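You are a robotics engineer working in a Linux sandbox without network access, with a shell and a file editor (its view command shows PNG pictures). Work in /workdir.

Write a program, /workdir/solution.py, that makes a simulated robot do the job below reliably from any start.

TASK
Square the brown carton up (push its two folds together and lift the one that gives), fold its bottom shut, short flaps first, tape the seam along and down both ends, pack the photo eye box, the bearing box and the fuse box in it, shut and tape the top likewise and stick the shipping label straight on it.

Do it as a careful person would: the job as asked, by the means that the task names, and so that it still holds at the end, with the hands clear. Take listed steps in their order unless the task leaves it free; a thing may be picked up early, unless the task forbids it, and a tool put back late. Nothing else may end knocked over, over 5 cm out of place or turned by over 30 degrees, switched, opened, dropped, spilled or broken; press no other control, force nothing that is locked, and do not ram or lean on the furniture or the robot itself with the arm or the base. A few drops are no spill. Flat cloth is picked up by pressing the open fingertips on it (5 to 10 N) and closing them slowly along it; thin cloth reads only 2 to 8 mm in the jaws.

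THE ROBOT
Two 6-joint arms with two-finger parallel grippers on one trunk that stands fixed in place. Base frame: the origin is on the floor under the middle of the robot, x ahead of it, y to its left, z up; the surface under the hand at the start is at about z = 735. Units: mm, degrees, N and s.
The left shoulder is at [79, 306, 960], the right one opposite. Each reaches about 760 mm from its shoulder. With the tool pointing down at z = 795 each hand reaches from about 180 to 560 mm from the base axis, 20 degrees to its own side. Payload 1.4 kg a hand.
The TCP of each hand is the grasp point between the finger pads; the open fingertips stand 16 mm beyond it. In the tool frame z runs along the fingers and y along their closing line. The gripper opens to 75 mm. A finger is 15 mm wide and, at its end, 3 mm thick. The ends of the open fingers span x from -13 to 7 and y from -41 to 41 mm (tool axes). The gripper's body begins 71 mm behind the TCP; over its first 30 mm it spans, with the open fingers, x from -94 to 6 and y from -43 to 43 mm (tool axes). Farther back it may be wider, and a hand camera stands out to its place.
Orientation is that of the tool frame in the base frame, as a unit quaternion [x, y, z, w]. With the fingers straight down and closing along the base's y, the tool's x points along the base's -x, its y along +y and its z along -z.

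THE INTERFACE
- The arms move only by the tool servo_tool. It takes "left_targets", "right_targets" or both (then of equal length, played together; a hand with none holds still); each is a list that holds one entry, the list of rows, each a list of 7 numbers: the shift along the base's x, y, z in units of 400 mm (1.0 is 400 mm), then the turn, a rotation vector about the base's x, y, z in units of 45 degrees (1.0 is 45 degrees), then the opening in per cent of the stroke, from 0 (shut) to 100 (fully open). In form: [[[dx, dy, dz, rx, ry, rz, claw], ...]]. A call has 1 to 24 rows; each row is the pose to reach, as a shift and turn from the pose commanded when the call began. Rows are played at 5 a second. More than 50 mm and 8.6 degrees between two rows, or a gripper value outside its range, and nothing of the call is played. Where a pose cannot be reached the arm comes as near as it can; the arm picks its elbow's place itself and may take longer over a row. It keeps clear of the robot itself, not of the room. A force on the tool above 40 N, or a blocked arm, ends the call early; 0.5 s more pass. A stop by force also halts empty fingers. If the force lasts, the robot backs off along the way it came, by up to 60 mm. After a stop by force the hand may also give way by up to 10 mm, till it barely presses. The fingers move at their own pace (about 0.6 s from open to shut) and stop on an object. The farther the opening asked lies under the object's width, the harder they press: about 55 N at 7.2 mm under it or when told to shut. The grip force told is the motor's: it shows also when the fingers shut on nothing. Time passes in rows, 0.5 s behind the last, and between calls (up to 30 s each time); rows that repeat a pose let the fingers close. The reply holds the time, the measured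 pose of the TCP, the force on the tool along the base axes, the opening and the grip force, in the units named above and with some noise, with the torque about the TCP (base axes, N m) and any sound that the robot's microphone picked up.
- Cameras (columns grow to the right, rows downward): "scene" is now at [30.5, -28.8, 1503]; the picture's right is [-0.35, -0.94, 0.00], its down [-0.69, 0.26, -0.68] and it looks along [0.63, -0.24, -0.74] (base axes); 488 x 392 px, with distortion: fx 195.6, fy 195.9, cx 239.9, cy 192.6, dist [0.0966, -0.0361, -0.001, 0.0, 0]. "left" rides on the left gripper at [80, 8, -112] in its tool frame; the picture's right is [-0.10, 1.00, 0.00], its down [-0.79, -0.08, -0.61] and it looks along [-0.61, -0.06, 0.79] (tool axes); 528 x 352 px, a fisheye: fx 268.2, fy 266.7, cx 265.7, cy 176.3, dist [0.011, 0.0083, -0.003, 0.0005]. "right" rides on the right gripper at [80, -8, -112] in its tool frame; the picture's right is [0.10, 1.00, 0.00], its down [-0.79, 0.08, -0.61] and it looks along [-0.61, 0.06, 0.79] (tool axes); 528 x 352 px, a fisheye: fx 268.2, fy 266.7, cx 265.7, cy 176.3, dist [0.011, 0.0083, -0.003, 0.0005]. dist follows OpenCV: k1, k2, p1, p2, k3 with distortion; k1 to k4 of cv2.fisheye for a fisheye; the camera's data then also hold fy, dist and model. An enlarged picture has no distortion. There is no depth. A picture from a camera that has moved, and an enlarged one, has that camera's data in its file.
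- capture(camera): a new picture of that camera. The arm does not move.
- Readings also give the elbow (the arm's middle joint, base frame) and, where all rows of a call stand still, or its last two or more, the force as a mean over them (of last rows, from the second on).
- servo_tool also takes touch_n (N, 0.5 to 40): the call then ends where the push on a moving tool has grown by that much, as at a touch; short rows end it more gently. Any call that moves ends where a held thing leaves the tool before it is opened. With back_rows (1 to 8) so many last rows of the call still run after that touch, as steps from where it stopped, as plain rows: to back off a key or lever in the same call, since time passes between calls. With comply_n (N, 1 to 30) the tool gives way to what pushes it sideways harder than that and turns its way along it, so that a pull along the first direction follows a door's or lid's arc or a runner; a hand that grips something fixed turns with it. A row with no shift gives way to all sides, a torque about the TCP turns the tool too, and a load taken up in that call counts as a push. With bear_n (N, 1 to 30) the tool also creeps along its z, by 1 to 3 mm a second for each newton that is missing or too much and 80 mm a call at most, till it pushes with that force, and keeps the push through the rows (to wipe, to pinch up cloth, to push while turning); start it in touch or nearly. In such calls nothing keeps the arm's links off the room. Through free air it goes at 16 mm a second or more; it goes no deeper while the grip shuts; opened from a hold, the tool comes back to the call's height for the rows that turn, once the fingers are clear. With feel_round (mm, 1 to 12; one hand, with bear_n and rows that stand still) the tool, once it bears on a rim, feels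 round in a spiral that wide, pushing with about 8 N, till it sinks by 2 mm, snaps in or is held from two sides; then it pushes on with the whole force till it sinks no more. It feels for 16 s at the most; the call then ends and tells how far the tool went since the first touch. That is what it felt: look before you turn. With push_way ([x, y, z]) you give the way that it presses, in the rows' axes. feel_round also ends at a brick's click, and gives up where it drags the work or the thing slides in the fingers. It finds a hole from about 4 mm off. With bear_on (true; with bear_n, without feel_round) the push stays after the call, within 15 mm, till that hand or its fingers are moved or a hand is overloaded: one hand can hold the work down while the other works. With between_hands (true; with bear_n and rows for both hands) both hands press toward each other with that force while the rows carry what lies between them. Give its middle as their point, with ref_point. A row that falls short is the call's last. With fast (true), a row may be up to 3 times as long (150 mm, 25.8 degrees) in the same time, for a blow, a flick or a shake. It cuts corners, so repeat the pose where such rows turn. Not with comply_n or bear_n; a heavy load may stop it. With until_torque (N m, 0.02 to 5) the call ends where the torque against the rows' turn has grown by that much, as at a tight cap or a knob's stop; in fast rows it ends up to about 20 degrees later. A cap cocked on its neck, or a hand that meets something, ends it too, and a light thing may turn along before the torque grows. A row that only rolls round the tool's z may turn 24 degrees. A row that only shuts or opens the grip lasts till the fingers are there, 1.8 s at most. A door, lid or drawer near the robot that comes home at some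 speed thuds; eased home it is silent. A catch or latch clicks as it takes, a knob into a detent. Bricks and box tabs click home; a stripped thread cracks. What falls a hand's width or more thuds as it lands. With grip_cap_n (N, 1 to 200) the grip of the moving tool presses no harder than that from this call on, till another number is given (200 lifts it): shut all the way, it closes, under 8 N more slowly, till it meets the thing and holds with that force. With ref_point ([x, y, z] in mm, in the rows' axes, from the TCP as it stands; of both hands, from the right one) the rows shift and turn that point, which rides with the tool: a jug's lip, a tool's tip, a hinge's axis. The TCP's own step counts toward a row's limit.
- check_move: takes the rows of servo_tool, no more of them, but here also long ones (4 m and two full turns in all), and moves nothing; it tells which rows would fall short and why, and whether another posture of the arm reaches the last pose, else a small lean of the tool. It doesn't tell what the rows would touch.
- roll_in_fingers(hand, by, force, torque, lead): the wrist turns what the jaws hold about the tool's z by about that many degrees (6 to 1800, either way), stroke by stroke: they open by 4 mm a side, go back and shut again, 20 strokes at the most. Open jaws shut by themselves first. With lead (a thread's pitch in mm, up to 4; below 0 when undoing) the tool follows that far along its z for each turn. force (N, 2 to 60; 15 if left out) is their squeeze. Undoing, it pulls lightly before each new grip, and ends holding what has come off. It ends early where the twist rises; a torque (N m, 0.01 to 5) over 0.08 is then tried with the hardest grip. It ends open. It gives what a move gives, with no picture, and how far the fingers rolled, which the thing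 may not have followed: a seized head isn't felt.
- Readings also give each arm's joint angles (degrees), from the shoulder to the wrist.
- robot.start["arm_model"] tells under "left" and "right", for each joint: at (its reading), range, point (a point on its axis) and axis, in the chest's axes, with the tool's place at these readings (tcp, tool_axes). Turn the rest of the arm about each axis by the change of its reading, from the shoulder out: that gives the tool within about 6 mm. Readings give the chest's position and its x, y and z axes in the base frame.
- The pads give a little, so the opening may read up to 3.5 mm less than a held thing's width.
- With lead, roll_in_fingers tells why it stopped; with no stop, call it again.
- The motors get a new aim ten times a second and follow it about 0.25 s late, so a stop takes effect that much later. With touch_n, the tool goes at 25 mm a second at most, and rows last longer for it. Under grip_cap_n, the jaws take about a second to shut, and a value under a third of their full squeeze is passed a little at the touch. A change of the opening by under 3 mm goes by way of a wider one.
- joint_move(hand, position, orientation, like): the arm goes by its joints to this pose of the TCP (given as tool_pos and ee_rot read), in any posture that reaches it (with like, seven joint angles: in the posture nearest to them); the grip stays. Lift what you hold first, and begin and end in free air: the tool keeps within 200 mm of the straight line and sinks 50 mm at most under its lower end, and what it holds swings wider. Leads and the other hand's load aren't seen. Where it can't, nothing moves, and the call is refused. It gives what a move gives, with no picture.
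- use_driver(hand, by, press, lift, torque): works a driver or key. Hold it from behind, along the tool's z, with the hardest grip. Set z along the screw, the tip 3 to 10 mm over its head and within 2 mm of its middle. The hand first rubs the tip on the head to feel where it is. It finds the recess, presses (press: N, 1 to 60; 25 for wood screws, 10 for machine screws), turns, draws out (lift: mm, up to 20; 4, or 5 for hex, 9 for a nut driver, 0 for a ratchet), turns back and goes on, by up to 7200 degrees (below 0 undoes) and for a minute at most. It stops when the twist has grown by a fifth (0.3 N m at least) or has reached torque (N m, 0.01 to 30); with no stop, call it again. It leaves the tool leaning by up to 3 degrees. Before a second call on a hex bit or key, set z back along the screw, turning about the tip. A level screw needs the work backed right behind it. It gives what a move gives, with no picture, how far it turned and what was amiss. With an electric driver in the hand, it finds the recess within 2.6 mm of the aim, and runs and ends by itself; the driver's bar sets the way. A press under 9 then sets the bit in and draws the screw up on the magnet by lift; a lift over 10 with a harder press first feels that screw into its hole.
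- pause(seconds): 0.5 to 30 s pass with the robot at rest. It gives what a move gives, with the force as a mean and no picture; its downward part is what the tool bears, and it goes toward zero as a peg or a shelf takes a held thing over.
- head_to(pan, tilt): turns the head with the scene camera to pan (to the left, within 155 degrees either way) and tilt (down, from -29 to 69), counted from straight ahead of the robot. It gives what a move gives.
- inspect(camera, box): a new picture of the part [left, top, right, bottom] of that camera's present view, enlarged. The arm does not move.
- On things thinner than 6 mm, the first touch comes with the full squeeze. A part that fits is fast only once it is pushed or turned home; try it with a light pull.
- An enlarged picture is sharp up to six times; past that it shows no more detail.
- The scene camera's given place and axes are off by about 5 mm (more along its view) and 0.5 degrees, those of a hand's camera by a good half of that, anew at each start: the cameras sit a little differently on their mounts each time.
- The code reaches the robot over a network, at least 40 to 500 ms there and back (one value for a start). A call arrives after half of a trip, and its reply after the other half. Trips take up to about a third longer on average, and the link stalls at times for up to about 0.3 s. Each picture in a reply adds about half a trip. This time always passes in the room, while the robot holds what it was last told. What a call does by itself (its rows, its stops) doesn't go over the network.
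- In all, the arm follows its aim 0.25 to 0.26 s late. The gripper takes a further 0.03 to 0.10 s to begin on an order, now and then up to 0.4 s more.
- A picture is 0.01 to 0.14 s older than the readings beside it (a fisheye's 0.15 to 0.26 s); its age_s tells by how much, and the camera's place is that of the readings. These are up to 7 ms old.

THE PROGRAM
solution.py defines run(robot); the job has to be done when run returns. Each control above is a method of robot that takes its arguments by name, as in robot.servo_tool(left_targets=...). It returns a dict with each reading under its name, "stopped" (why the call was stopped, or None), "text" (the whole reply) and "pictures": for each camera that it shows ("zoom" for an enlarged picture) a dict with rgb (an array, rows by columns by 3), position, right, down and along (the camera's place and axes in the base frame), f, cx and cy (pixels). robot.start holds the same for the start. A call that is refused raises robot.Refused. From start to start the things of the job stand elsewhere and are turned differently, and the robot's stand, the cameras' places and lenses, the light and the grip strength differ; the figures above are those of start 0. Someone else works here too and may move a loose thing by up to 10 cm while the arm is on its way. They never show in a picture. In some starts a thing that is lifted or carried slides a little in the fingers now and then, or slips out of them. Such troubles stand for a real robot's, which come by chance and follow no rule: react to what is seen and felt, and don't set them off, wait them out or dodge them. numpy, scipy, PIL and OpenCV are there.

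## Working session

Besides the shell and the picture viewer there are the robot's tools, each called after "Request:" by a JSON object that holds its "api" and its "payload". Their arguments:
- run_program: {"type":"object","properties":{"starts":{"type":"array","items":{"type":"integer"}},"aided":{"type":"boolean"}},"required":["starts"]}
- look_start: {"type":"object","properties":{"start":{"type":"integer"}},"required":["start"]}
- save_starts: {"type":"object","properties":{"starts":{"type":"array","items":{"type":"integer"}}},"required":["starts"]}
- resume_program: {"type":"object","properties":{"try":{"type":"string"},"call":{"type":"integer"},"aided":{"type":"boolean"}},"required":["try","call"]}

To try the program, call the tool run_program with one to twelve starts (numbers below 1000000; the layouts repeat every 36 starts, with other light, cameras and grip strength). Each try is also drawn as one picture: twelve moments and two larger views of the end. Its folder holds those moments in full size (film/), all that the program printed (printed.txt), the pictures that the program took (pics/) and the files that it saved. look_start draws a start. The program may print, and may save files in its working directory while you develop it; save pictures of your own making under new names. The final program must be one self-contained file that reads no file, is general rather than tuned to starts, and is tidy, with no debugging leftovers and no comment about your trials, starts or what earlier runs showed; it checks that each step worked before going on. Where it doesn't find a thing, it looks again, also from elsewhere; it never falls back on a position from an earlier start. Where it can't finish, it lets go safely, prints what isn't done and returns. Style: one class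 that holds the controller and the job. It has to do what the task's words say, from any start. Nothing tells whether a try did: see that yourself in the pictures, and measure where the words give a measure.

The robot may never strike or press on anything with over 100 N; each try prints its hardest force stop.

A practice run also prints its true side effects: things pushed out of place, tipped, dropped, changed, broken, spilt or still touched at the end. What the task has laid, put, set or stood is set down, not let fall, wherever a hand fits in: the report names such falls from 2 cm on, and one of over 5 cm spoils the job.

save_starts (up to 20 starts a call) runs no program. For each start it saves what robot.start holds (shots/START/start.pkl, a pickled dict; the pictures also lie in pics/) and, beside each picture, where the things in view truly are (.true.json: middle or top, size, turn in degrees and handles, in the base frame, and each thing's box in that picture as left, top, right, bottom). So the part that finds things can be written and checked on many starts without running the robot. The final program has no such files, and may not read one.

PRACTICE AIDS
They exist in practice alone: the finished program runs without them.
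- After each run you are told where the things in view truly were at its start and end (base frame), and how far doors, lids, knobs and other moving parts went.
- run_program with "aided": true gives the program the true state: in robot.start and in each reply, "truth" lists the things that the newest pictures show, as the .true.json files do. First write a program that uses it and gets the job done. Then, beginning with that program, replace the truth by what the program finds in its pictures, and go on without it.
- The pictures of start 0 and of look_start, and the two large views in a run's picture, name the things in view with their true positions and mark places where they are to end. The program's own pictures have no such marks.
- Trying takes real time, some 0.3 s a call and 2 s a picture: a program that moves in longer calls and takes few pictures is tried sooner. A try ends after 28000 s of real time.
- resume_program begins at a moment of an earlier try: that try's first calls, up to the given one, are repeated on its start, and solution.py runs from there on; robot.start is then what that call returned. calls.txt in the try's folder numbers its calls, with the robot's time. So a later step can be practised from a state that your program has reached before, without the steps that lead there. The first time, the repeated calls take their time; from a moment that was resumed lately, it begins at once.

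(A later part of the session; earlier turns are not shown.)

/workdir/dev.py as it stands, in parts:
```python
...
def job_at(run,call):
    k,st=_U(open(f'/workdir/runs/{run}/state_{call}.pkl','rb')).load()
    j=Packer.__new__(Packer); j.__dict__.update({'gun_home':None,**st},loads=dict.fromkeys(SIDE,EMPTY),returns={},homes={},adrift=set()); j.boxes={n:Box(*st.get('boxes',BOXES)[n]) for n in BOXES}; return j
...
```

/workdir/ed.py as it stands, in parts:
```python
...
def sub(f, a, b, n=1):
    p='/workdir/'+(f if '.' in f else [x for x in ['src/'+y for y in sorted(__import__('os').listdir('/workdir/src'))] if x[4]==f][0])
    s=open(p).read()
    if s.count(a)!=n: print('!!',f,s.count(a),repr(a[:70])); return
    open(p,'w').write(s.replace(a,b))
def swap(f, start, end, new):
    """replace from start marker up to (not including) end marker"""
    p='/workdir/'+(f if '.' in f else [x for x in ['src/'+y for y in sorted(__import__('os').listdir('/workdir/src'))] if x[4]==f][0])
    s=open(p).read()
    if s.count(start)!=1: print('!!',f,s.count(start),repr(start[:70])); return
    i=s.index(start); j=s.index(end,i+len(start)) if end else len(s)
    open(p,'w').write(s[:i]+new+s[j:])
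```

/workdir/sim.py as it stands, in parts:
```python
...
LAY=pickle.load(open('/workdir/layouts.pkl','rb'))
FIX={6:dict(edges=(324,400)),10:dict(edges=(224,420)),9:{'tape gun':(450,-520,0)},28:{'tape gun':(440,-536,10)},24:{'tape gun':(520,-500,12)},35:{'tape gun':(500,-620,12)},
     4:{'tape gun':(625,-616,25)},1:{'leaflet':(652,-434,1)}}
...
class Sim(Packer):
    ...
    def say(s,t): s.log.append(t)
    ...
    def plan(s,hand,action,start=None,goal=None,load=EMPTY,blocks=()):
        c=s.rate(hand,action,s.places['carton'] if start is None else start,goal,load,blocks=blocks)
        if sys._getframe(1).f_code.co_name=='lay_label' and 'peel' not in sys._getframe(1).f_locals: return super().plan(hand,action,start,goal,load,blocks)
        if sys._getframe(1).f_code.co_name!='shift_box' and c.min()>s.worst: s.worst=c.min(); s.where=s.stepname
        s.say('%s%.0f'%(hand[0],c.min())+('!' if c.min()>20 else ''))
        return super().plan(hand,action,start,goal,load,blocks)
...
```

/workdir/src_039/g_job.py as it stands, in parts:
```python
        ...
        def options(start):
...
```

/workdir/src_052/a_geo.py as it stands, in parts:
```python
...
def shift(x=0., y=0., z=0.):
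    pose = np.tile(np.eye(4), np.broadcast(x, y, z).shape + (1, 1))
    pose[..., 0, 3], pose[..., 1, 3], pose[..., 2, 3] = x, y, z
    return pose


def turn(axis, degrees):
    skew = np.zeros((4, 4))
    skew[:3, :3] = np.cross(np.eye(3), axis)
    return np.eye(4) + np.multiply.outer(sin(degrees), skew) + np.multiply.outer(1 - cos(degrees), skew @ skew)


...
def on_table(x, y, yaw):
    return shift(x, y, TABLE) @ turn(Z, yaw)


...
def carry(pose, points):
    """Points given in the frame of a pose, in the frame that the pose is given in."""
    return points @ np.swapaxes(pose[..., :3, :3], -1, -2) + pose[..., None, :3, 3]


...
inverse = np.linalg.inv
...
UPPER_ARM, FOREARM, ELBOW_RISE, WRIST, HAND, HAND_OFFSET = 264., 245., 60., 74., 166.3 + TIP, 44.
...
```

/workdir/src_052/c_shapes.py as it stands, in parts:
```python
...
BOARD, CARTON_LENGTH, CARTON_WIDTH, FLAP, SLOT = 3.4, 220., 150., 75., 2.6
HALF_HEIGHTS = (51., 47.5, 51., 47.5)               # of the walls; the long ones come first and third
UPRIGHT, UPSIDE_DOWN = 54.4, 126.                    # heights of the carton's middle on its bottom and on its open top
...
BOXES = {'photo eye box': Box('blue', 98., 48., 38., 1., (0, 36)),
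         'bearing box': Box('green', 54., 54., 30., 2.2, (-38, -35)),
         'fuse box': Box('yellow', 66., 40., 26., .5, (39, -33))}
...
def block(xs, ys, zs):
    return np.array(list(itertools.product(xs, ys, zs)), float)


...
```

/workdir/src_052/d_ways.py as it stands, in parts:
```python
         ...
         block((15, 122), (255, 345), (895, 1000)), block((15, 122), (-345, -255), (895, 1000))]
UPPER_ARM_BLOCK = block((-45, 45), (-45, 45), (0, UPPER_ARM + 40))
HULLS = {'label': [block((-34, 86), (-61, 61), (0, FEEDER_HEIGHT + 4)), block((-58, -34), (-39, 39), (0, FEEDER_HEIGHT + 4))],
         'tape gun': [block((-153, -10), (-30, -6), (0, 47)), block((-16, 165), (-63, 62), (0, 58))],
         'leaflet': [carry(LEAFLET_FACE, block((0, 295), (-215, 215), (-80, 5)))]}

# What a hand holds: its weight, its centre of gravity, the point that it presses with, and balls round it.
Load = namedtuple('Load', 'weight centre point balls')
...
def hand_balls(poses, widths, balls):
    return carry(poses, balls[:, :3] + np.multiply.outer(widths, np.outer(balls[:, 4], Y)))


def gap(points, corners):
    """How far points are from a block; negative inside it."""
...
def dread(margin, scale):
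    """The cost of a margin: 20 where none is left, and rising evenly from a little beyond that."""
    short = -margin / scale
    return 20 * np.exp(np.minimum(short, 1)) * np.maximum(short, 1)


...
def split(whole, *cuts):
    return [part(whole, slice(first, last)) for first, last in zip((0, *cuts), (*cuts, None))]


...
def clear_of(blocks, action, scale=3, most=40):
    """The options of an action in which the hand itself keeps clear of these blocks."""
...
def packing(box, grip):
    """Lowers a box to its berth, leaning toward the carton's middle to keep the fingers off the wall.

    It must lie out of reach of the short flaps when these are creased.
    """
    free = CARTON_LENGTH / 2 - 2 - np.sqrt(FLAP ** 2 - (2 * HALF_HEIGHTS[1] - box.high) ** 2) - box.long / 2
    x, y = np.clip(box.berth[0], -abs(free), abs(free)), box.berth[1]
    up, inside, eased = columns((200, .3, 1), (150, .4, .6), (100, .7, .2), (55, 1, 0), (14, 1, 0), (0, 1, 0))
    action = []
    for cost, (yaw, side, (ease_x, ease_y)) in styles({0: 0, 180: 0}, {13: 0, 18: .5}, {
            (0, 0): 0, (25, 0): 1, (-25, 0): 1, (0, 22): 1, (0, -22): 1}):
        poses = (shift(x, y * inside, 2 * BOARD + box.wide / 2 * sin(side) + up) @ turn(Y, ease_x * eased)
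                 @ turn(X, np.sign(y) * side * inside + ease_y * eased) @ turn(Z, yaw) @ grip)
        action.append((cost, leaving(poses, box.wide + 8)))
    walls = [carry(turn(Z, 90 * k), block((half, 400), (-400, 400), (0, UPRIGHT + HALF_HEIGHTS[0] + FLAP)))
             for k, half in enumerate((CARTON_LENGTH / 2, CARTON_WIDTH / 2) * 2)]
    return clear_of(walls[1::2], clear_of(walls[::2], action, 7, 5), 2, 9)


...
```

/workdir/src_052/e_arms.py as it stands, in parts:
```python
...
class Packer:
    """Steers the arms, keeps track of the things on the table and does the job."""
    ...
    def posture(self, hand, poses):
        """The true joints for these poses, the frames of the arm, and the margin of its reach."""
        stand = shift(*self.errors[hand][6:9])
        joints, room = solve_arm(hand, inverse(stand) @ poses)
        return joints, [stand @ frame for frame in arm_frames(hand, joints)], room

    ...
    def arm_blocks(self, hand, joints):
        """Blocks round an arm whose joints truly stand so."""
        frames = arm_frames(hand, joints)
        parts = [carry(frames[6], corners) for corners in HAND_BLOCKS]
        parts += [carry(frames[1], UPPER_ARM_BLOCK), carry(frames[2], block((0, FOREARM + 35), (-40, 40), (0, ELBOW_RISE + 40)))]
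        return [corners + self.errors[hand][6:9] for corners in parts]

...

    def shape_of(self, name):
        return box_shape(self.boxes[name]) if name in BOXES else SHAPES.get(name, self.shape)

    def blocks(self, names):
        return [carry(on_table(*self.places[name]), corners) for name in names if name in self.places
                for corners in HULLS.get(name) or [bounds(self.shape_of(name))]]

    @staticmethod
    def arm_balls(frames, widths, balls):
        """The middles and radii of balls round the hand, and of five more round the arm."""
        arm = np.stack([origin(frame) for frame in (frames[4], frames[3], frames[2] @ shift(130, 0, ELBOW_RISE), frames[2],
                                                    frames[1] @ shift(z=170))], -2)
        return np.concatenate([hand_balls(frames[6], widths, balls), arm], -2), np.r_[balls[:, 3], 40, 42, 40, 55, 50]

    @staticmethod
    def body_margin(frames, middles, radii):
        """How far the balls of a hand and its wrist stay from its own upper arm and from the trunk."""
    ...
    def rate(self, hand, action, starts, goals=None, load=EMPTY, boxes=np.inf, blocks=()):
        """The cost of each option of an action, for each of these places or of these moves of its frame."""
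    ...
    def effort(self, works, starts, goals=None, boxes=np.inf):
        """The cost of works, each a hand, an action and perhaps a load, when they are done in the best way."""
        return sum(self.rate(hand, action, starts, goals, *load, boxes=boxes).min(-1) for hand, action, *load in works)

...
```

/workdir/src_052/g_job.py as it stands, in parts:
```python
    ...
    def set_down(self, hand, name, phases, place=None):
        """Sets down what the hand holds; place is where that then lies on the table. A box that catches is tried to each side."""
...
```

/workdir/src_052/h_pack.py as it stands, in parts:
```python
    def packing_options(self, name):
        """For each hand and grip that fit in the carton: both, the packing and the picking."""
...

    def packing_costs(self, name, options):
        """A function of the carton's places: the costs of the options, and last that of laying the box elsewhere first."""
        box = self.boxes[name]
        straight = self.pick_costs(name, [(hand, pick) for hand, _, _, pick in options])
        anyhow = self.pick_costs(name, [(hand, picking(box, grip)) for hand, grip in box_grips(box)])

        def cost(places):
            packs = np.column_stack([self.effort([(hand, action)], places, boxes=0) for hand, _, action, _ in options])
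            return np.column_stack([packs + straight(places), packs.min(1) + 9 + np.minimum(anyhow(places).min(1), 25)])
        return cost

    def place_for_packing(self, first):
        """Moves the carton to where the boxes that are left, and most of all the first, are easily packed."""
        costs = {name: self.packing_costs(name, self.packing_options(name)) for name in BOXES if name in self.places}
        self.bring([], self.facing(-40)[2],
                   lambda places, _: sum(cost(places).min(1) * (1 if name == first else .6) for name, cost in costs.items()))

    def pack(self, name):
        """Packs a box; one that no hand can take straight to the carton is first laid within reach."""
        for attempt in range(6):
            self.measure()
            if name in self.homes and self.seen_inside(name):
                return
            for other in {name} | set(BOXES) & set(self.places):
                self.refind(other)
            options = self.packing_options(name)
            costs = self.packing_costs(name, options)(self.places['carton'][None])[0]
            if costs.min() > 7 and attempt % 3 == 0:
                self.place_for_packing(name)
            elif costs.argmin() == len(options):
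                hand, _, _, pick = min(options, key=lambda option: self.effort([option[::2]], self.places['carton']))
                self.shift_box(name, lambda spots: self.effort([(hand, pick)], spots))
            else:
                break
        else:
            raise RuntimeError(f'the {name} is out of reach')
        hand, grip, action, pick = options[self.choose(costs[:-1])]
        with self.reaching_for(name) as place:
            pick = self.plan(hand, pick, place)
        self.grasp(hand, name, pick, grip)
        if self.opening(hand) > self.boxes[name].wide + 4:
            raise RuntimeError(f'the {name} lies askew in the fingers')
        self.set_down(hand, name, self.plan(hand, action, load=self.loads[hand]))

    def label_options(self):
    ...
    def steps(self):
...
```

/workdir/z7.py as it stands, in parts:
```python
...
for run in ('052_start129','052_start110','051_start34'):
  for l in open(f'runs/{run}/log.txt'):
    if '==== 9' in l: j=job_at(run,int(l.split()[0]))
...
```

View /workdir/v/m.png

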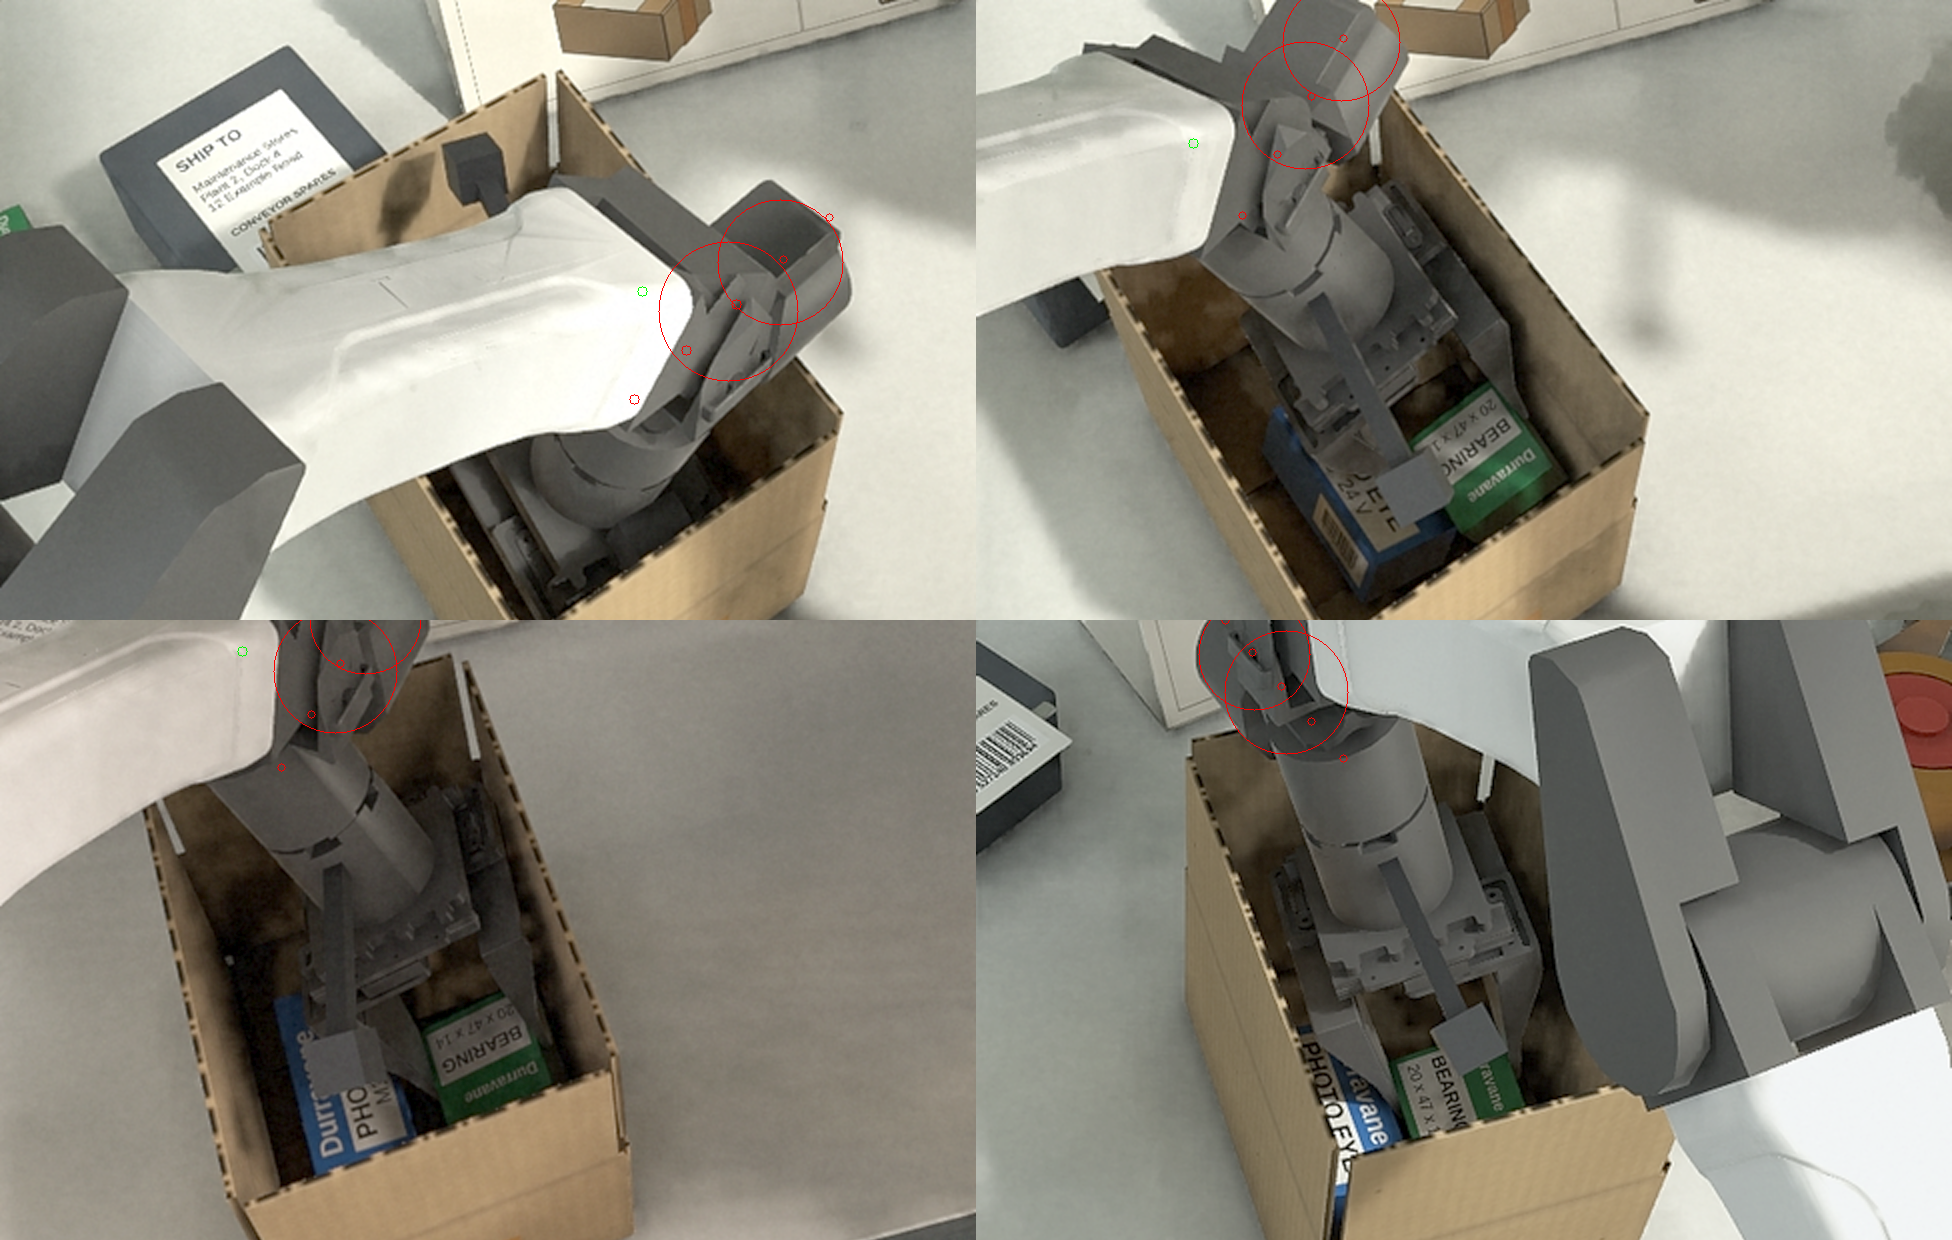

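```bash
cd /workdir && nproc && cat ed.py && cat sim.py | head -90
```

```text
2
import sys
def sub(f, a, b, n=1):
    p='/workdir/'+(f if '.' in f else [x for x in ['src/'+y for y in sorted(__import__('os').listdir('/workdir/src'))] if x[4]==f][0])
    s=open(p).read()
    if s.count(a)!=n: print('!!',f,s.count(a),repr(a[:70])); return
    open(p,'w').write(s.replace(a,b))
def swap(f, start, end, new):
    """replace from start marker up to (not including) end marker"""
    p='/workdir/'+(f if '.' in f else [x for x in ['src/'+y for y in sorted(__import__('os').listdir('/workdir/src'))] if x[4]==f][0])
    s=open(p).read()
    if s.count(start)!=1: print('!!',f,s.count(start),repr(start[:70])); return
    i=s.index(start); j=s.index(end,i+len(start)) if end else len(s)
    open(p,'w').write(s[:i]+new+s[j:])
"""Offline planning test: perfect perception, kinematic arms."""
from dev import *
LAY=pickle.load(open('/workdir/layouts.pkl','rb'))
FIX={6:dict(edges=(324,400)),10:dict(edges=(224,420)),9:{'tape gun':(450,-520,0)},28:{'tape gun':(440,-536,10)},24:{'tape gun':(520,-500,12)},35:{'tape gun':(500,-620,12)},
     4:{'tape gun':(625,-616,25)},1:{'leaflet':(652,-434,1)}}
class Fake:
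    class Refused(Exception): pass
    def __init__(s,n): s.start=pickle.load(open(f'/workdir/shots/{n}/start.pkl','rb'))
    def pause(s,**k): return s.start
class Sim(Packer):
    def __init__(s,n,verbose):
        super().__init__(Fake(n)); s.n=n; s.rows=0; s.log=[]; s.verbose=verbose; s.bent=False; s.worst=0
        for h in SIDE: s.errors[h][[3,6]]=3,12
    def say(s,t): s.log.append(t)
    def survey(s):
        P=dict(LAY[s.n],**FIX.get(s.n,{})); s.near,s.left=P.pop('edges'); s.places={k:np.array(v,float) for k,v in P.items()}
    def calibrate(s): s.say('views %d %d'%tuple(len(np.unique(s.view_points(h),axis=0)) for h in SIDE))
    def refind(s,name): pass
    def confirm(s,hand,name): s.expect=22 if name=='tape gun' else BOXES[name].wide; return np.eye(4)
    def fit_arm(s,h): pass
    def hand_view(s,h): pass
    def gun_seat(s): return s.returns['right'][2], True
    def measure(s,*shapes):
        s.stand_back()
        if shapes: s.shape=shapes[0]
        return 0
    def tape_cover(s): return 1
    labelled=0
    def label_on_top(s):
        s.labelled+=1; return np.array([0,30,0.]) if s.labelled>1 else None
    def push_box(s,n): a=s.places[n]; super().push_box(n); s.say('PUSH %s %s'%(n[:5],(s.places[n]-a).round()))
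    def squeeze(s,m,g,sh,friction=0):
        super().squeeze(m,g,sh,friction)
        if friction: s.say('shove%d %s'%(m[1],s.places['carton'].round()))
    def measure_corner(s):
        s.stand_back()
        if s.bent: s.corner=90; s.shape=lying_shape(90)
    def break_open(s,p): s.bent=True; return True
    def drag(s,h,n,p,w,g): s.expect=w; super().drag(h,n,p,w,g); s.say('%s %s'%('drag' if n=='carton' else 'TOW!',s.places[n].round()))
    def slide(s,g): super().slide(g); s.say('slide %s'%s.places['carton'].round())
    def shift_box(s,n,d): k=len(s.log); super().shift_box(n,d); s.log[k:]=[x for x in s.log[k:] if 'PUSH' in x]; s.say('BOX %s %s'%(n[:5],s.places[n].round()))
    def tip_over(s,*a): super().tip_over(*a); s.say('tip %s'%s.places['carton'].round())
    def opening(s,h): return s.expect
    def tip(s,h): return s.last[h]
    last={}
    def follow(s,ways,*a,**k):
        for h,w in ways.items(): s.last[h]=w.poses[-1]
        super().follow(ways,*a,**k)
    def roll(s,t,h):
        super().roll(t,h)
        return ['rip']
    def drive(s,routes,step=36,hold=0,patience=2):
        for h,r in routes.items(): s.command[h]=r[-1]
        s.rows+=max(map(len,routes.values()))+hold+3
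    def travel(s,goals):
        if not s.verbose>1: return s.drive({h:g[None] for h,g in goals.items()})
        super().travel(goals)
    def plan(s,hand,action,start=None,goal=None,load=EMPTY,blocks=()):
        c=s.rate(hand,action,s.places['carton'] if start is None else start,goal,load,blocks=blocks)
        if sys._getframe(1).f_code.co_name=='lay_label' and 'peel' not in sys._getframe(1).f_locals: return super().plan(hand,action,start,goal,load,blocks)
        if sys._getframe(1).f_code.co_name!='shift_box' and c.min()>s.worst: s.worst=c.min(); s.where=s.stepname
        s.say('%s%.0f'%(hand[0],c.min())+('!' if c.min()>20 else ''))
        return super().plan(hand,action,start,goal,load,blocks)
    def retry(s,work,*a,**k): return work(*a)
    def go(s,upto=99):
        for name,step in s.steps()[:upto]:
            t=time.time(); s.log=[]; s.stepname=name
            try: step()
            except RuntimeError as e:
                print(s.n,'FAIL',name,e,*s.log); return
            if (s.verbose==1 or s.verbose==-1 and 'long' in name) or any('!' in x or 'PUSH' in x for x in s.log) or sum('BOX' in x for x in s.log)>2: print(f'{s.n:2d} {name[:22]:22s} {time.time()-t:4.1f}s',*s.log,flush=True)
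        print(s.n,'done worst %.0f'%s.worst,s.where[:22],'rows',s.rows,flush=True)
if __name__=='__main__':
    for n in eval(sys.argv[1]): Sim(n,int(sys.argv[2])).go(int(sys.argv[3]) if len(sys.argv)>3 else 99)
```

```bash
cd /workdir && python - <<'E'
from ed import *
sub('d',"""UPPER_ARM_BLOCK = block((-45, 45), (-45, 45), (0, UPPER_ARM + 40))
""","""UPPER_ARM_BLOCK = block((-45, 45), (-45, 45), (0, UPPER_ARM + 40))
FOREARM_BLOCK = block((0, FOREARM + 35), (-40, 40), (0, ELBOW_RISE + 40))
WRIST_MOTOR = block([0], [0], (55, 80))              # it stands out along the fifth joint's axis
OPEN_WALLS = [carry(turn(Z, 90 * k), block((half, 400), (-400, 400), (0, UPRIGHT + HALF_HEIGHTS[0] + FLAP)))
              for k, half in enumerate((CARTON_LENGTH / 2, CARTON_WIDTH / 2) * 2)]
""")
sub('d',"""    walls = [carry(turn(Z, 90 * k), block((half, 400), (-400, 400), (0, UPRIGHT + HALF_HEIGHTS[0] + FLAP)))
             for k, half in enumerate((CARTON_LENGTH / 2, CARTON_WIDTH / 2) * 2)]
    return clear_of(walls[1::2], clear_of(walls[::2], action, 7, 5), 2, 9)""","""    return clear_of(OPEN_WALLS[1::2], clear_of(OPEN_WALLS[::2], action, 7, 5), 2, 9)""")
sub('e',"""        parts += [carry(frames[1], UPPER_ARM_BLOCK), carry(frames[2], block((0, FOREARM + 35), (-40, 40), (0, ELBOW_RISE + 40)))]
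""","""        parts += [carry(frames[1], UPPER_ARM_BLOCK), carry(frames[2], FOREARM_BLOCK)]
""")
swap('e','''        """The middles and radii of balls round the hand, and of five more''','''    @staticmethod
    def body_margin''','''        """The middles and radii of balls round the hand, and of more round the wrist, the forearm and the upper arm."""
        arm = frames[4], frames[3], frames[2] @ shift(130, 0, ELBOW_RISE), frames[2], frames[1] @ shift(z=170)
        middles = hand_balls(frames[6], widths, balls), carry(frames[4], WRIST_MOTOR), np.stack([*map(origin, arm)], -2)
        return np.concatenate(middles, -2), np.r_[balls[:, 3], 27, 27, 40, 42, 40, 55, 50]

''')
sub('h','''    def packing_costs(self, name, options):''','''    def wrist_costs(self, hand, action, places):
        """For these places of the carton and each option of packing: the cost of the wrist's coming down on a flap."""
        stands = on_table(*places.T)[..., None, :, :]
        frames = self.posture(hand, stands @ np.array([phases[0].poses[-1] for _, phases in action]))[1]
        motor = carry(inverse(stands) @ frames[4], WRIST_MOTOR)
        return dread(np.min([gap(motor, corners) for corners in OPEN_WALLS], (0, -1)) - 10, 6)

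    def packing_efforts(self, options, places):
        return np.stack([(self.rate(hand, action, places, boxes=0) + self.wrist_costs(hand, action, places)).min(-1)
                         for hand, _, action, _ in options], -1)

    def packing_costs(self, name, options):''')
sub('h',"""            packs = np.column_stack([self.effort([(hand, action)], places, boxes=0) for hand, _, action, _ in options])
""","""            packs = self.packing_efforts(options, places)
""")
sub('h',"""                hand, _, _, pick = min(options, key=lambda option: self.effort([option[::2]], self.places['carton']))
""","""                hand, _, _, pick = options[self.packing_efforts(options, self.places['carton']).argmin()]
""")
sub('h',"""        self.set_down(hand, name, self.plan(hand, action, load=self.loads[hand]))
""","""        extras = self.wrist_costs(hand, action, self.places['carton'])
        action = [(cost + extra, phases) for (cost, phases), extra in zip(action, extras)]
        self.set_down(hand, name, self.plan(hand, action, load=self.loads[hand]))
""")
sub('sim.py',"""    def slide(s,g):""","""    def set_down(s,h,n,ph,place=None):
        if place is None:
            F=inverse(on_table(*s.places['carton'])); q,fr,_=s.posture(h,ph[0].poses[-1]); m=carry(F@fr[4],WRIST_MOTOR)
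            s.say('%s q6=%.0f gap=%.0f'%(h[0],q[5],min(gap(m,c).min() for c in OPEN_WALLS)))
        super().set_down(h,n,ph,place)
    def slide(s,g):""")
sub('sim.py',"s.verbose==-1 and 'long' in name)","s.verbose==-1 and 'pack' in name)")
E
(timeout 560 python sim.py "[24,21,1,8,4,34,26,28]" -1 > s1.txt 2>&1 &) ; timeout 560 python sim.py "[17,27,11,2,10,29,30,31]" -1 > s2.txt 2>&1; sleep 5; cat s1.txt s2.txt
```

```text
24 pack the photo eye box 20.5s l1 r0 shove78 [352. -48.  12.] l0 l5 l q6=-59 gap=23
24 pack the bearing box    0.4s l0 l5 l q6=-56 gap=25
24 pack the fuse box       0.4s l0 l1 l q6=-61 gap=56
24 done worst 5 pack the photo eye box rows 1496
21 pack the photo eye box 18.6s l0 r1 shove78 [346. -59.  19.] l0 l6 l q6=-70 gap=25
21 pack the bearing box    0.3s l1 l4 l q6=109 gap=45
21 pack the fuse box       0.4s l0 l1 l q6=-69 gap=51
21 done worst 18 fold the long flaps an rows 1586
 1 pack the photo eye box  0.4s l0 l6 l q6=-65 gap=27
 1 pack the bearing box    0.3s l0 l4 l q6=-60 gap=30
 1 pack the fuse box       0.4s r0 r1 r q6=18 gap=53
1 done worst 14 fold the long flaps an rows 1451
 8 pack the photo eye box 10.6s BOX photo [277. 107.  45.] r0 r3 r q6=22 gap=48
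 8 pack the bearing box    0.4s l0 l4 l q6=-57 gap=27
 8 pack the fuse box       0.4s l0 l1 l q6=-62 gap=55
8 done worst 11 fold the long flaps an rows 1563
 4 fold the long flaps an  8.1s r3 TOW! [ 491. -580.   24.] r1 drag [ 461. -106.   -1.] l3 l1 l1 r1 r7 r7
 4 pack the photo eye box 12.6s l1 r1 shove78 [492. -56.  30.] BOX photo [ 520. -254.   31.] r0 r5 r q6=2 gap=54
 4 pack the bearing box    7.9s r1 drag [475. -96.  66.] BOX beari [464. 157. -96.] l0 l3 l q6=-105 gap=37
 4 pack the fuse box       5.5s l1 r0 shove113 [417. -50. -90.] PUSH fuse  [-108.   73.    0.] BOX fuse  [533. 186.  56.] l3 l4 l q6=41 gap=31
 4 put the tape gun back   0.2s r3 TOW! [ 626. -616.   25.]
4 done worst 8 pack the fuse box rows 1867
34 square the carton up   23.9s BOX fuse  [671. 236.  -4.] BOX beari [439. 257.  27.] BOX photo [693. 125. -13.] l1 r0 slide [486. -52. -90.] l2 r4
34 FAIL pack the photo eye box the photo eye box is out of reach l1 r0 shove78 [486. -13.  10.] l1 r3 shove78 [498. -49.  32.] BOX photo [ 419.   65. -124.] BOX photo [426.  66.  57.] BOX photo [426.  67.  53.] BOX photo [426.  68.  53.]
26 pack the photo eye box 16.0s l0 r0 shove78 [ 334. -186.    8.] BOX photo [345.  31. -62.] r0 r2 r q6=13 gap=46
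26 pack the bearing box    0.3s l0 l4 l q6=107 gap=53
26 pack the fuse box       0.4s r0 r1 r q6=10 gap=54
26 done worst 13 square the carton up rows 1683
28 square the carton up   27.7s PUSH photo [ -4. -50.   0.] BOX photo [489.  49. -95.] BOX photo [ 509.  341. -347.] l0 r0 slide [358. -66. -96.] l2 r1
17 pack the photo eye box 20.1s l1 r0 shove78 [341. -79.  12.] l0 l6 l q6=-64 gap=27
17 pack the bearing box    0.4s l0 l4 l q6=-59 gap=29
17 pack the fuse box       0.5s l0 l2 l q6=107 gap=41
17 done worst 6 pack the photo eye box rows 1429
27 pack the photo eye box 16.8s l1 r0 shove78 [ 335. -187.    8.] BOX photo [ 272.  -15. -128.] r1 r2 r q6=13 gap=45
27 pack the bearing box    0.3s l0 l4 l q6=107 gap=53
27 pack the fuse box       0.4s r0 r1 r q6=10 gap=54
27 done worst 19 square the carton up rows 1683
11 pack the photo eye box 18.4s l0 r0 shove78 [ 371. -127.   21.] BOX photo [ 368.   95. -382.] r0 r2 r q6=8 gap=44
11 pack the bearing box    0.4s l0 l3 l q6=104 gap=47
11 pack the fuse box       0.4s l0 l3 l q6=98 gap=37
11 done worst 4 fold the long flaps an rows 1630
 2 pack the photo eye box 17.1s l0 r0 shove78 [404. -11.  28.] l0 l6 l q6=-69 gap=25
 2 pack the bearing box    0.3s l0 l4 l q6=110 gap=45
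 2 pack the fuse box       0.4s l0 l1 l q6=-69 gap=51
2 done worst 6 pack the photo eye box rows 1403
10 pack the photo eye box 18.5s l1 r0 shove78 [357. -51.  21.] l0 l6 l q6=-69 gap=25
10 pack the bearing box    0.3s l2 l4 l q6=109 gap=45
10 pack the fuse box       0.4s l0 l1 l q6=-69 gap=51
10 done worst 6 pack the photo eye box rows 1474
29 pack the photo eye box 17.2s l1 r0 shove78 [352. -69.   9.] l4 l6 l q6=-60 gap=28
29 pack the bearing box    0.3s l0 l5 l q6=-55 gap=25
29 pack the fuse box       0.4s l0 l2 l q6=-60 gap=56
29 done worst 9 square the carton up rows 1563
30 pack the photo eye box 14.0s l0 r1 shove78 [452. -74.  32.] BOX photo [393. 100. -16.] r1 r3 r q6=-1 gap=42
30 pack the bearing box    0.3s l0 l3 l q6=104 gap=47
30 pack the fuse box       0.3s l0 l2 l q6=-74 gap=48
30 done worst 7 square the carton up rows 1608
31 pack the photo eye box 18.0s l0 r0 shove78 [410.   7.  22.] l0 l5 l q6=-60 gap=23
31 pack the bearing box    0.4s l0 l5 l q6=-56 gap=25
31 pack the fuse box       0.4s l1 l1 l q6=-61 gap=56
31 done worst 5 pack the photo eye box rows 1496
```

```bash
cd /workdir && tail -5 s1.txt && pgrep -af sim.py; diff -r src src_052 | head -80
```

```text
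28 square the carton up   27.7s PUSH photo [ -4. -50.   0.] BOX photo [489.  49. -95.] BOX photo [ 509.  341. -347.] l0 r0 slide [358. -66. -96.] l2 r1
28 pack the photo eye box 20.1s l0 r0 shove78 [366. -43.  23.] l0 l6 l q6=-70 gap=25
28 pack the bearing box    0.4s l1 l3 l q6=109 gap=45
28 pack the fuse box       0.5s l0 l1 l q6=-69 gap=51
28 done worst 6 pack the photo eye box rows 1452
diff -r src/d_ways.py src_052/d_ways.py
20,23d19
< FOREARM_BLOCK = block((0, FOREARM + 35), (-40, 40), (0, ELBOW_RISE + 40))
< WRIST_MOTOR = block([0], [0], (55, 80))              # it stands out along the fifth joint's axis
< OPEN_WALLS = [carry(turn(Z, 90 * k), block((half, 400), (-400, 400), (0, UPRIGHT + HALF_HEIGHTS[0] + FLAP)))
<               for k, half in enumerate((CARTON_LENGTH / 2, CARTON_WIDTH / 2) * 2)]
447c443,445
<     return clear_of(OPEN_WALLS[1::2], clear_of(OPEN_WALLS[::2], action, 7, 5), 2, 9)
---
>     walls = [carry(turn(Z, 90 * k), block((half, 400), (-400, 400), (0, UPRIGHT + HALF_HEIGHTS[0] + FLAP)))
>              for k, half in enumerate((CARTON_LENGTH / 2, CARTON_WIDTH / 2) * 2)]
>     return clear_of(walls[1::2], clear_of(walls[::2], action, 7, 5), 2, 9)
diff -r src/e_arms.py src_052/e_arms.py
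164c164
<         parts += [carry(frames[1], UPPER_ARM_BLOCK), carry(frames[2], FOREARM_BLOCK)]
---
>         parts += [carry(frames[1], UPPER_ARM_BLOCK), carry(frames[2], block((0, FOREARM + 35), (-40, 40), (0, ELBOW_RISE + 40)))]
179,182c179,182
<         """The middles and radii of balls round the hand, and of more round the wrist, the forearm and the upper arm."""
<         arm = frames[4], frames[3], frames[2] @ shift(130, 0, ELBOW_RISE), frames[2], frames[1] @ shift(z=170)
<         middles = hand_balls(frames[6], widths, balls), carry(frames[4], WRIST_MOTOR), np.stack([*map(origin, arm)], -2)
<         return np.concatenate(middles, -2), np.r_[balls[:, 3], 27, 27, 40, 42, 40, 55, 50]
---
>         """The middles and radii of balls round the hand, and of five more round the arm."""
>         arm = np.stack([origin(frame) for frame in (frames[4], frames[3], frames[2] @ shift(130, 0, ELBOW_RISE), frames[2],
>                                                     frames[1] @ shift(z=170))], -2)
>         return np.concatenate([hand_balls(frames[6], widths, balls), arm], -2), np.r_[balls[:, 3], 40, 42, 40, 55, 50]
diff -r src/h_pack.py src_052/h_pack.py
29,39d28
<     def wrist_costs(self, hand, action, places):
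<         """For these places of the carton and each option of packing: the cost of the wrist's coming down on a flap."""
<         stands = on_table(*places.T)[..., None, :, :]
<         frames = self.posture(hand, stands @ np.array([phases[0].poses[-1] for _, phases in action]))[1]
<         motor = carry(inverse(stands) @ frames[4], WRIST_MOTOR)
<         return dread(np.min([gap(motor, corners) for corners in OPEN_WALLS], (0, -1)) - 10, 6)
< 
<     def packing_efforts(self, options, places):
<         return np.stack([(self.rate(hand, action, places, boxes=0) + self.wrist_costs(hand, action, places)).min(-1)
<                          for hand, _, action, _ in options], -1)
< 
47c36
<             packs = self.packing_efforts(options, places)
---
>             packs = np.column_stack([self.effort([(hand, action)], places, boxes=0) for hand, _, action, _ in options])
70c59
<                 hand, _, _, pick = options[self.packing_efforts(options, self.places['carton']).argmin()]
---
>                 hand, _, _, pick = min(options, key=lambda option: self.effort([option[::2]], self.places['carton']))
82,83d70
<         extras = self.wrist_costs(hand, action, self.places['carton'])
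<         action = [(cost + extra, phases) for (cost, phases), extra in zip(action, extras)]
```

```bash
cd /workdir && cat > z8.py <<'E'
from sim import *
s=Sim(34,0)
st=s.steps()
for name,step in st[:9]: s.stepname=name; step()
pickle.dump({k:v for k,v in s.__dict__.items() if k not in ('robot',)},open('z8.pkl','wb'))
print(s.places)
pc=Packer.packing_costs
def show():
    o=s.packing_options('photo eye box'); c=s.packing_costs('photo eye box',o)(s.places['carton'][None])[0]
    print(s.places['carton'],s.places['photo eye box']); print(' total',c); print(' packs',s.packing_efforts(o,s.places['carton']))
m=s.measure
def measure(*a): show() if sys._getframe(1).f_code.co_name=='pack' else 0; return m(*a)
s.measure=measure
try: st[9][1]()
except RuntimeError as e: print(e)
E
python z8.py
```

```text
{'carton': array([ 495.6, -108.4,    1. ]), 'label': array([745., -81.,  33.]), 'leaflet': array([ 968., -416.,   16.]), 'fuse box': array([670.8, 236.4,  -4. ]), 'photo eye box': array([693.5, 124.5, -13.1]), 'bearing box': array([439.1, 257.5,  26.8]), 'tape gun': array([ 570., -554.,  -12.])}
[ 495.6 -108.4    1. ] [693.5 124.5 -13.1]
 total [1991.  2413.  2079.2 2509.4 1843.  2236.7 2279.7 2772.3 1694.4 2149.6   11.9]
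 packs [645.4   2.9 732.9   2.8 498.1   6.2 928.9   4.5 349.6  97. ]
[497.9 -48.7  31.6] [693.5 124.5 -13.1]
 total [1834.9 3146.6 1877.9 3139.8 1770.1 3212.4 1968.7 3174.1 1713.2 3196.2   14. ]
 packs [488.2 234.6 530.8 155.1 424.  429.5 616.9   4.9 367.8 618.9]
[497.9 -48.7  31.6] [ 419.1   65.5 -123.9]
 total [ 512.4  625.1  545.2  423.4  460.7 1024.7  630.2   18.6  410.3 1415.6   14.6]
 packs [488.2 234.6 530.8 155.1 424.  429.5 616.9   4.9 367.8 618.9]
[497.9 -48.7  31.6] [425.7  65.9  56.8]
 total [ 515.1  693.9  546.4  480.8  468.3 1101.9  634.    32.8  423.1 1492.1   14.9]
 packs [488.2 234.6 530.8 155.1 424.  429.5 616.9   4.9 367.8 618.9]
[497.9 -48.7  31.6] [425.7  65.9  56.8]
 total [ 515.1  693.9  546.4  480.8  468.3 1101.9  634.    32.8  423.1 1492.1   14.9]
 packs [488.2 234.6 530.8 155.1 424.  429.5 616.9   4.9 367.8 618.9]
[497.9 -48.7  31.6] [426.3  66.8  53. ]
 total [ 517.2  718.6  545.8  500.9  482.6 1127.9  633.1   34.7  450.3 1518.5   15.7]
 packs [488.2 234.6 530.8 155.1 424.  429.5 616.9   4.9 367.8 618.9]
the photo eye box is out of reach
```

```bash
cd /workdir && python - <<'E'
from ed import *
sub('h','''    def packing_costs(self, name, options):
        """A function of the carton's places: the costs of the options, and last that of laying the box elsewhere first."""''',
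'''    def packing_costs(self, name, options, detour):
        """A function of the carton's places: the costs of the options, and last that of laying the box elsewhere first."""''')
sub('h',"packs.min(1) + 9 + np.minimum","packs.min(1) + detour + np.minimum")
sub('h','''    def place_for_packing(self, first):''','''    def place_for_packing(self, first, detour):''')
sub('h',"self.packing_costs(name, self.packing_options(name)) for name","self.packing_costs(name, self.packing_options(name), detour) for name")
sub('h',"""            options = self.packing_options(name)
            costs = self.packing_costs(name, options)(""","""            options, detour = self.packing_options(name), 9 + attempt ** 2 * 1.5
            costs = self.packing_costs(name, options, detour)(""")
sub('h',"self.place_for_packing(name)","self.place_for_packing(name, detour)")
E
cat > z9.py <<'E'
from sim import *
import re
for run in sys.argv[1].split(','):
    d=glob.glob(f'runs/05[12]_start{run}')[0]
    c=[int(l.split()[0]) for l in open(d+'/log.txt') if '==== 9 ' in l][0]
    j=job_at(d[5:],c); s=Sim(int(run)%36,0); s.__dict__.update({k:v for k,v in j.__dict__.items()}); t=time.time()
    try:
        for name,step in s.steps()[9:12]: s.stepname=name; step(); s.say('|')
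    except RuntimeError as e: s.say('FAIL '+str(e))
    print(run,'%.0fs'%(time.time()-t),re.sub(r'\s+',' ',' '.join(s.log).replace('.',' ').replace('shove','sh')),flush=True)
E
(timeout 570 python z9.py 34,76,26,27,3,11,43,80,88,104,73,84 > s1.txt 2>&1 &) ; timeout 570 python z9.py 110,114,118,121,123,125,126,128,129,130,132,133 > s2.txt 2>&1; sleep 45; cat s1.txt s2.txt
```

```text
34 33s r0 drag [490 -84 -41 ] BOX photo [433 97 -12 ] r9 r3 r q6=-106 gap=51 | r0 drag [ 490 -148 -62 ] r0 drag [ 490 -251 -49 ] BOX beari [473 47 334 ] r0 r26! r q6=51 gap=10 | BOX fuse [471 78 39 ] r0 r2 r q6=50 gap=27 |
76 25s l1 r0 sh78 [469 48 9 ] l0 l6 l q6=-39 gap=39 | l1 drag [493 11 42 ] BOX beari [462 214 -54 ] l0 l3 l q6=105 gap=47 | r1 drag [ 496 -169 42 ] BOX fuse [463 63 24 ] r0 r1 r q6=-28 gap=65 |
26 24s l1 r0 sh78 [ 316 -161 12 ] BOX photo [276 33 280 ] r2 r2 r q6=14 gap=46 | l3 l6 l q6=108 gap=50 | r1 r1 r q6=11 gap=54 |
27 20s l1 r0 sh78 [ 329 -172 9 ] BOX photo [272 -5 225 ] r1 r2 r q6=16 gap=46 | l0 l5 l q6=109 gap=53 | r1 r1 r q6=14 gap=54 |
3 22s l1 r1 sh78 [ 421 -105 23 ] BOX photo [369 62 -20 ] r1 r3 r q6=3 gap=43 | l0 l3 l q6=106 gap=51 | BOX fuse [379 137 32 ] r0 r1 r q6=-1 gap=58 |
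11 22s l1 r0 sh78 [342 -58 11 ] l1 l5 l q6=-60 gap=23 | l0 l4 l q6=-56 gap=26 | l0 l1 l q6=-61 gap=56 |
43 19s PUSH photo [-130 -5 0 ] BOX photo [442 276 2 ] BOX photo [299 98 36 ] r0 r3 r q6=23 gap=48 | l0 l8 l q6=-49 gap=19 | l0 l2 l q6=-54 gap=60 |
80 12s BOX photo [304 84 35 ] r0 r2 r q6=23 gap=48 | l0 l5 l q6=-54 gap=24 | l1 l2 l q6=-59 gap=57 |
88 1s l0 l6 l q6=-60 gap=29 | l1 l5 l q6=-55 gap=24 | l0 l1 l q6=-60 gap=56 |
104 1s r4 r3 r q6=21 gap=48 | l0 l5 l q6=-55 gap=25 | l0 l2 l q6=-60 gap=56 |
73 14s BOX photo [373 72 -26 ] r0 r2 r q6=15 gap=46 | l0 l5 l q6=-62 gap=32 | r1 r1 r q6=12 gap=54 |
110 19s l1 r0 sh78 [392 9 31 ] l0 l6 l q6=-69 gap=25 | l1 l4 l q6=110 gap=45 | l0 l1 l q6=-69 gap=51 |
114 16s l1 r1 sh78 [448 -86 27 ] BOX photo [397 84 -18 ] r2 r3 r q6=1 gap=43 | l0 l3 l q6=105 gap=51 | l0 l3 l q6=-71 gap=61 |
118 8s l0 l5 l q6=-56 gap=30 | BOX beari [326 156 -58 ] l0 l6 l q6=-51 gap=21 | l0 l2 l q6=-56 gap=59 |
121 20s BOX photo [294 143 -55 ] r1 r3 r q6=25 gap=38 | l1 r1 sh78 [398 -51 31 ] l0 l3 l q6=103 gap=48 | l0 l2 l q6=-75 gap=48 |
123 11s r1 r3 r q6=23 gap=38 | l1 r1 sh78 [ 380 -115 26 ] l0 l3 l q6=103 gap=48 | l1 l2 l q6=-75 gap=48 |
125 13s BOX photo [281 180 -50 ] r2 r3 r q6=20 gap=37 | l0 l4 l q6=-57 gap=26 | l0 l3 l q6=110 gap=42 |
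126 17s l1 r1 sh78 [ 447 -100 26 ] BOX photo [393 74 -19 ] r1 r3 r q6=2 gap=43 | l0 l3 l q6=107 gap=51 | l0 l3 l q6=-70 gap=62 |
128 11s BOX photo [346 138 -11 ] r1 r3 r q6=19 gap=37 | l2 l5 l q6=-56 gap=26 | l1 l2 l q6=-61 gap=56 |
129 19s l0 r1 sh78 [ 344 -103 17 ] BOX photo [307 91 51 ] r0 r2 r q6=14 gap=46 | l0 l3 l q6=-65 gap=35 | l0 l2 l q6=-69 gap=51 |
130 11s l3 l8 l q6=-58 gap=29 | l0 l6 l q6=-53 gap=22 | l0 l2 l q6=-58 gap=58 |
132 1s l0 l6 l q6=-60 gap=28 | l0 l5 l q6=-55 gap=25 | l0 l2 l q6=-60 gap=56 |
133 22s l1 r0 sh78 [347 -38 14 ] l0 l5 l q6=-59 gap=23 | l0 l5 l q6=-55 gap=25 | l0 l1 l q6=-61 gap=56 |
```

```bash
cd /workdir && cat > z10.py <<'E'
from sim import *
print(sorted((round(dict(v,**FIX.get(n,{}))['edges'][0]),n) for n,v in LAY.items())[-10:])
s=Sim(0,0); s.places={}
P=np.array([(490,-200,0),(490,-200,25),(490,-130,25),(490,-100,0),(490,-50,30),(420,-150,10),(350,-150,10),(350,-60,12),(350,-40,25),(400,-10,25),(469,48,9)],float)
print(P.T)
for name,berth in (('bearing box',(-38,-35)),('bearing box',(42,-35)),('fuse box',(39,-33)),('fuse box',(-39,-33)),('fuse box',(-32,-33)),('fuse box',(-26,-33))):
    s.boxes[name]=BOXES[name]._replace(berth=berth); o=s.packing_options(name); c=s.packing_efforts(o,P)
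    print(name[:5],berth,'L',c[:,0::2].min(1).clip(0,99).round(),'R',c[:,1::2].min(1).clip(0,99).round())
E
python z10.py
```

```text
[(282, 31), (282, 35), (284, 0), (288, 3), (324, 6), (324, 19), (326, 18), (332, 30), (374, 4), (382, 34)]
[[ 490.  490.  490.  490.  490.  420.  350.  350.  350.  400.  469.]
 [-200. -200. -130. -100.  -50. -150. -150.  -60.  -40.  -10.   48.]
 [   0.   25.   25.    0.   30.   10.   10.   12.   25.   25.    9.]]
beari (-38, -35) L [99. 99. 99. 99.  4. 28.  5.  4.  3.  4. 25.] R [99. 99. 99. 99. 99. 99. 99. 99. 99. 99. 99.]
beari (42, -35) L [99. 99. 99. 99.  3.  7.  3.  2.  2.  2.  2.] R [ 2.  2.  2.  3.  3.  2.  2.  2.  2.  2. 99.]
fuse  (39, -33) L [99. 99. 99. 99.  3.  6.  2.  1.  1.  1.  2.] R [ 1.  1.  1.  2.  3.  1.  1.  1.  1.  1. 99.]
fuse  (-39, -33) L [99. 99. 99. 99.  4. 13.  5.  5.  3.  4.  9.] R [92. 36. 53. 99. 99. 92. 99. 73. 99. 99. 99.]
fuse  (-32, -33) L [99. 99. 99. 99.  3. 15.  3.  3.  3.  3.  8.] R [90. 34. 51. 99. 99. 90. 99. 99. 99. 97. 99.]
fuse  (-26, -33) L [99. 99. 99. 99.  4.  9.  4.  3.  3.  3.  8.] R [90. 34. 51. 99. 99. 89. 99. 99. 99. 97. 99.]
```

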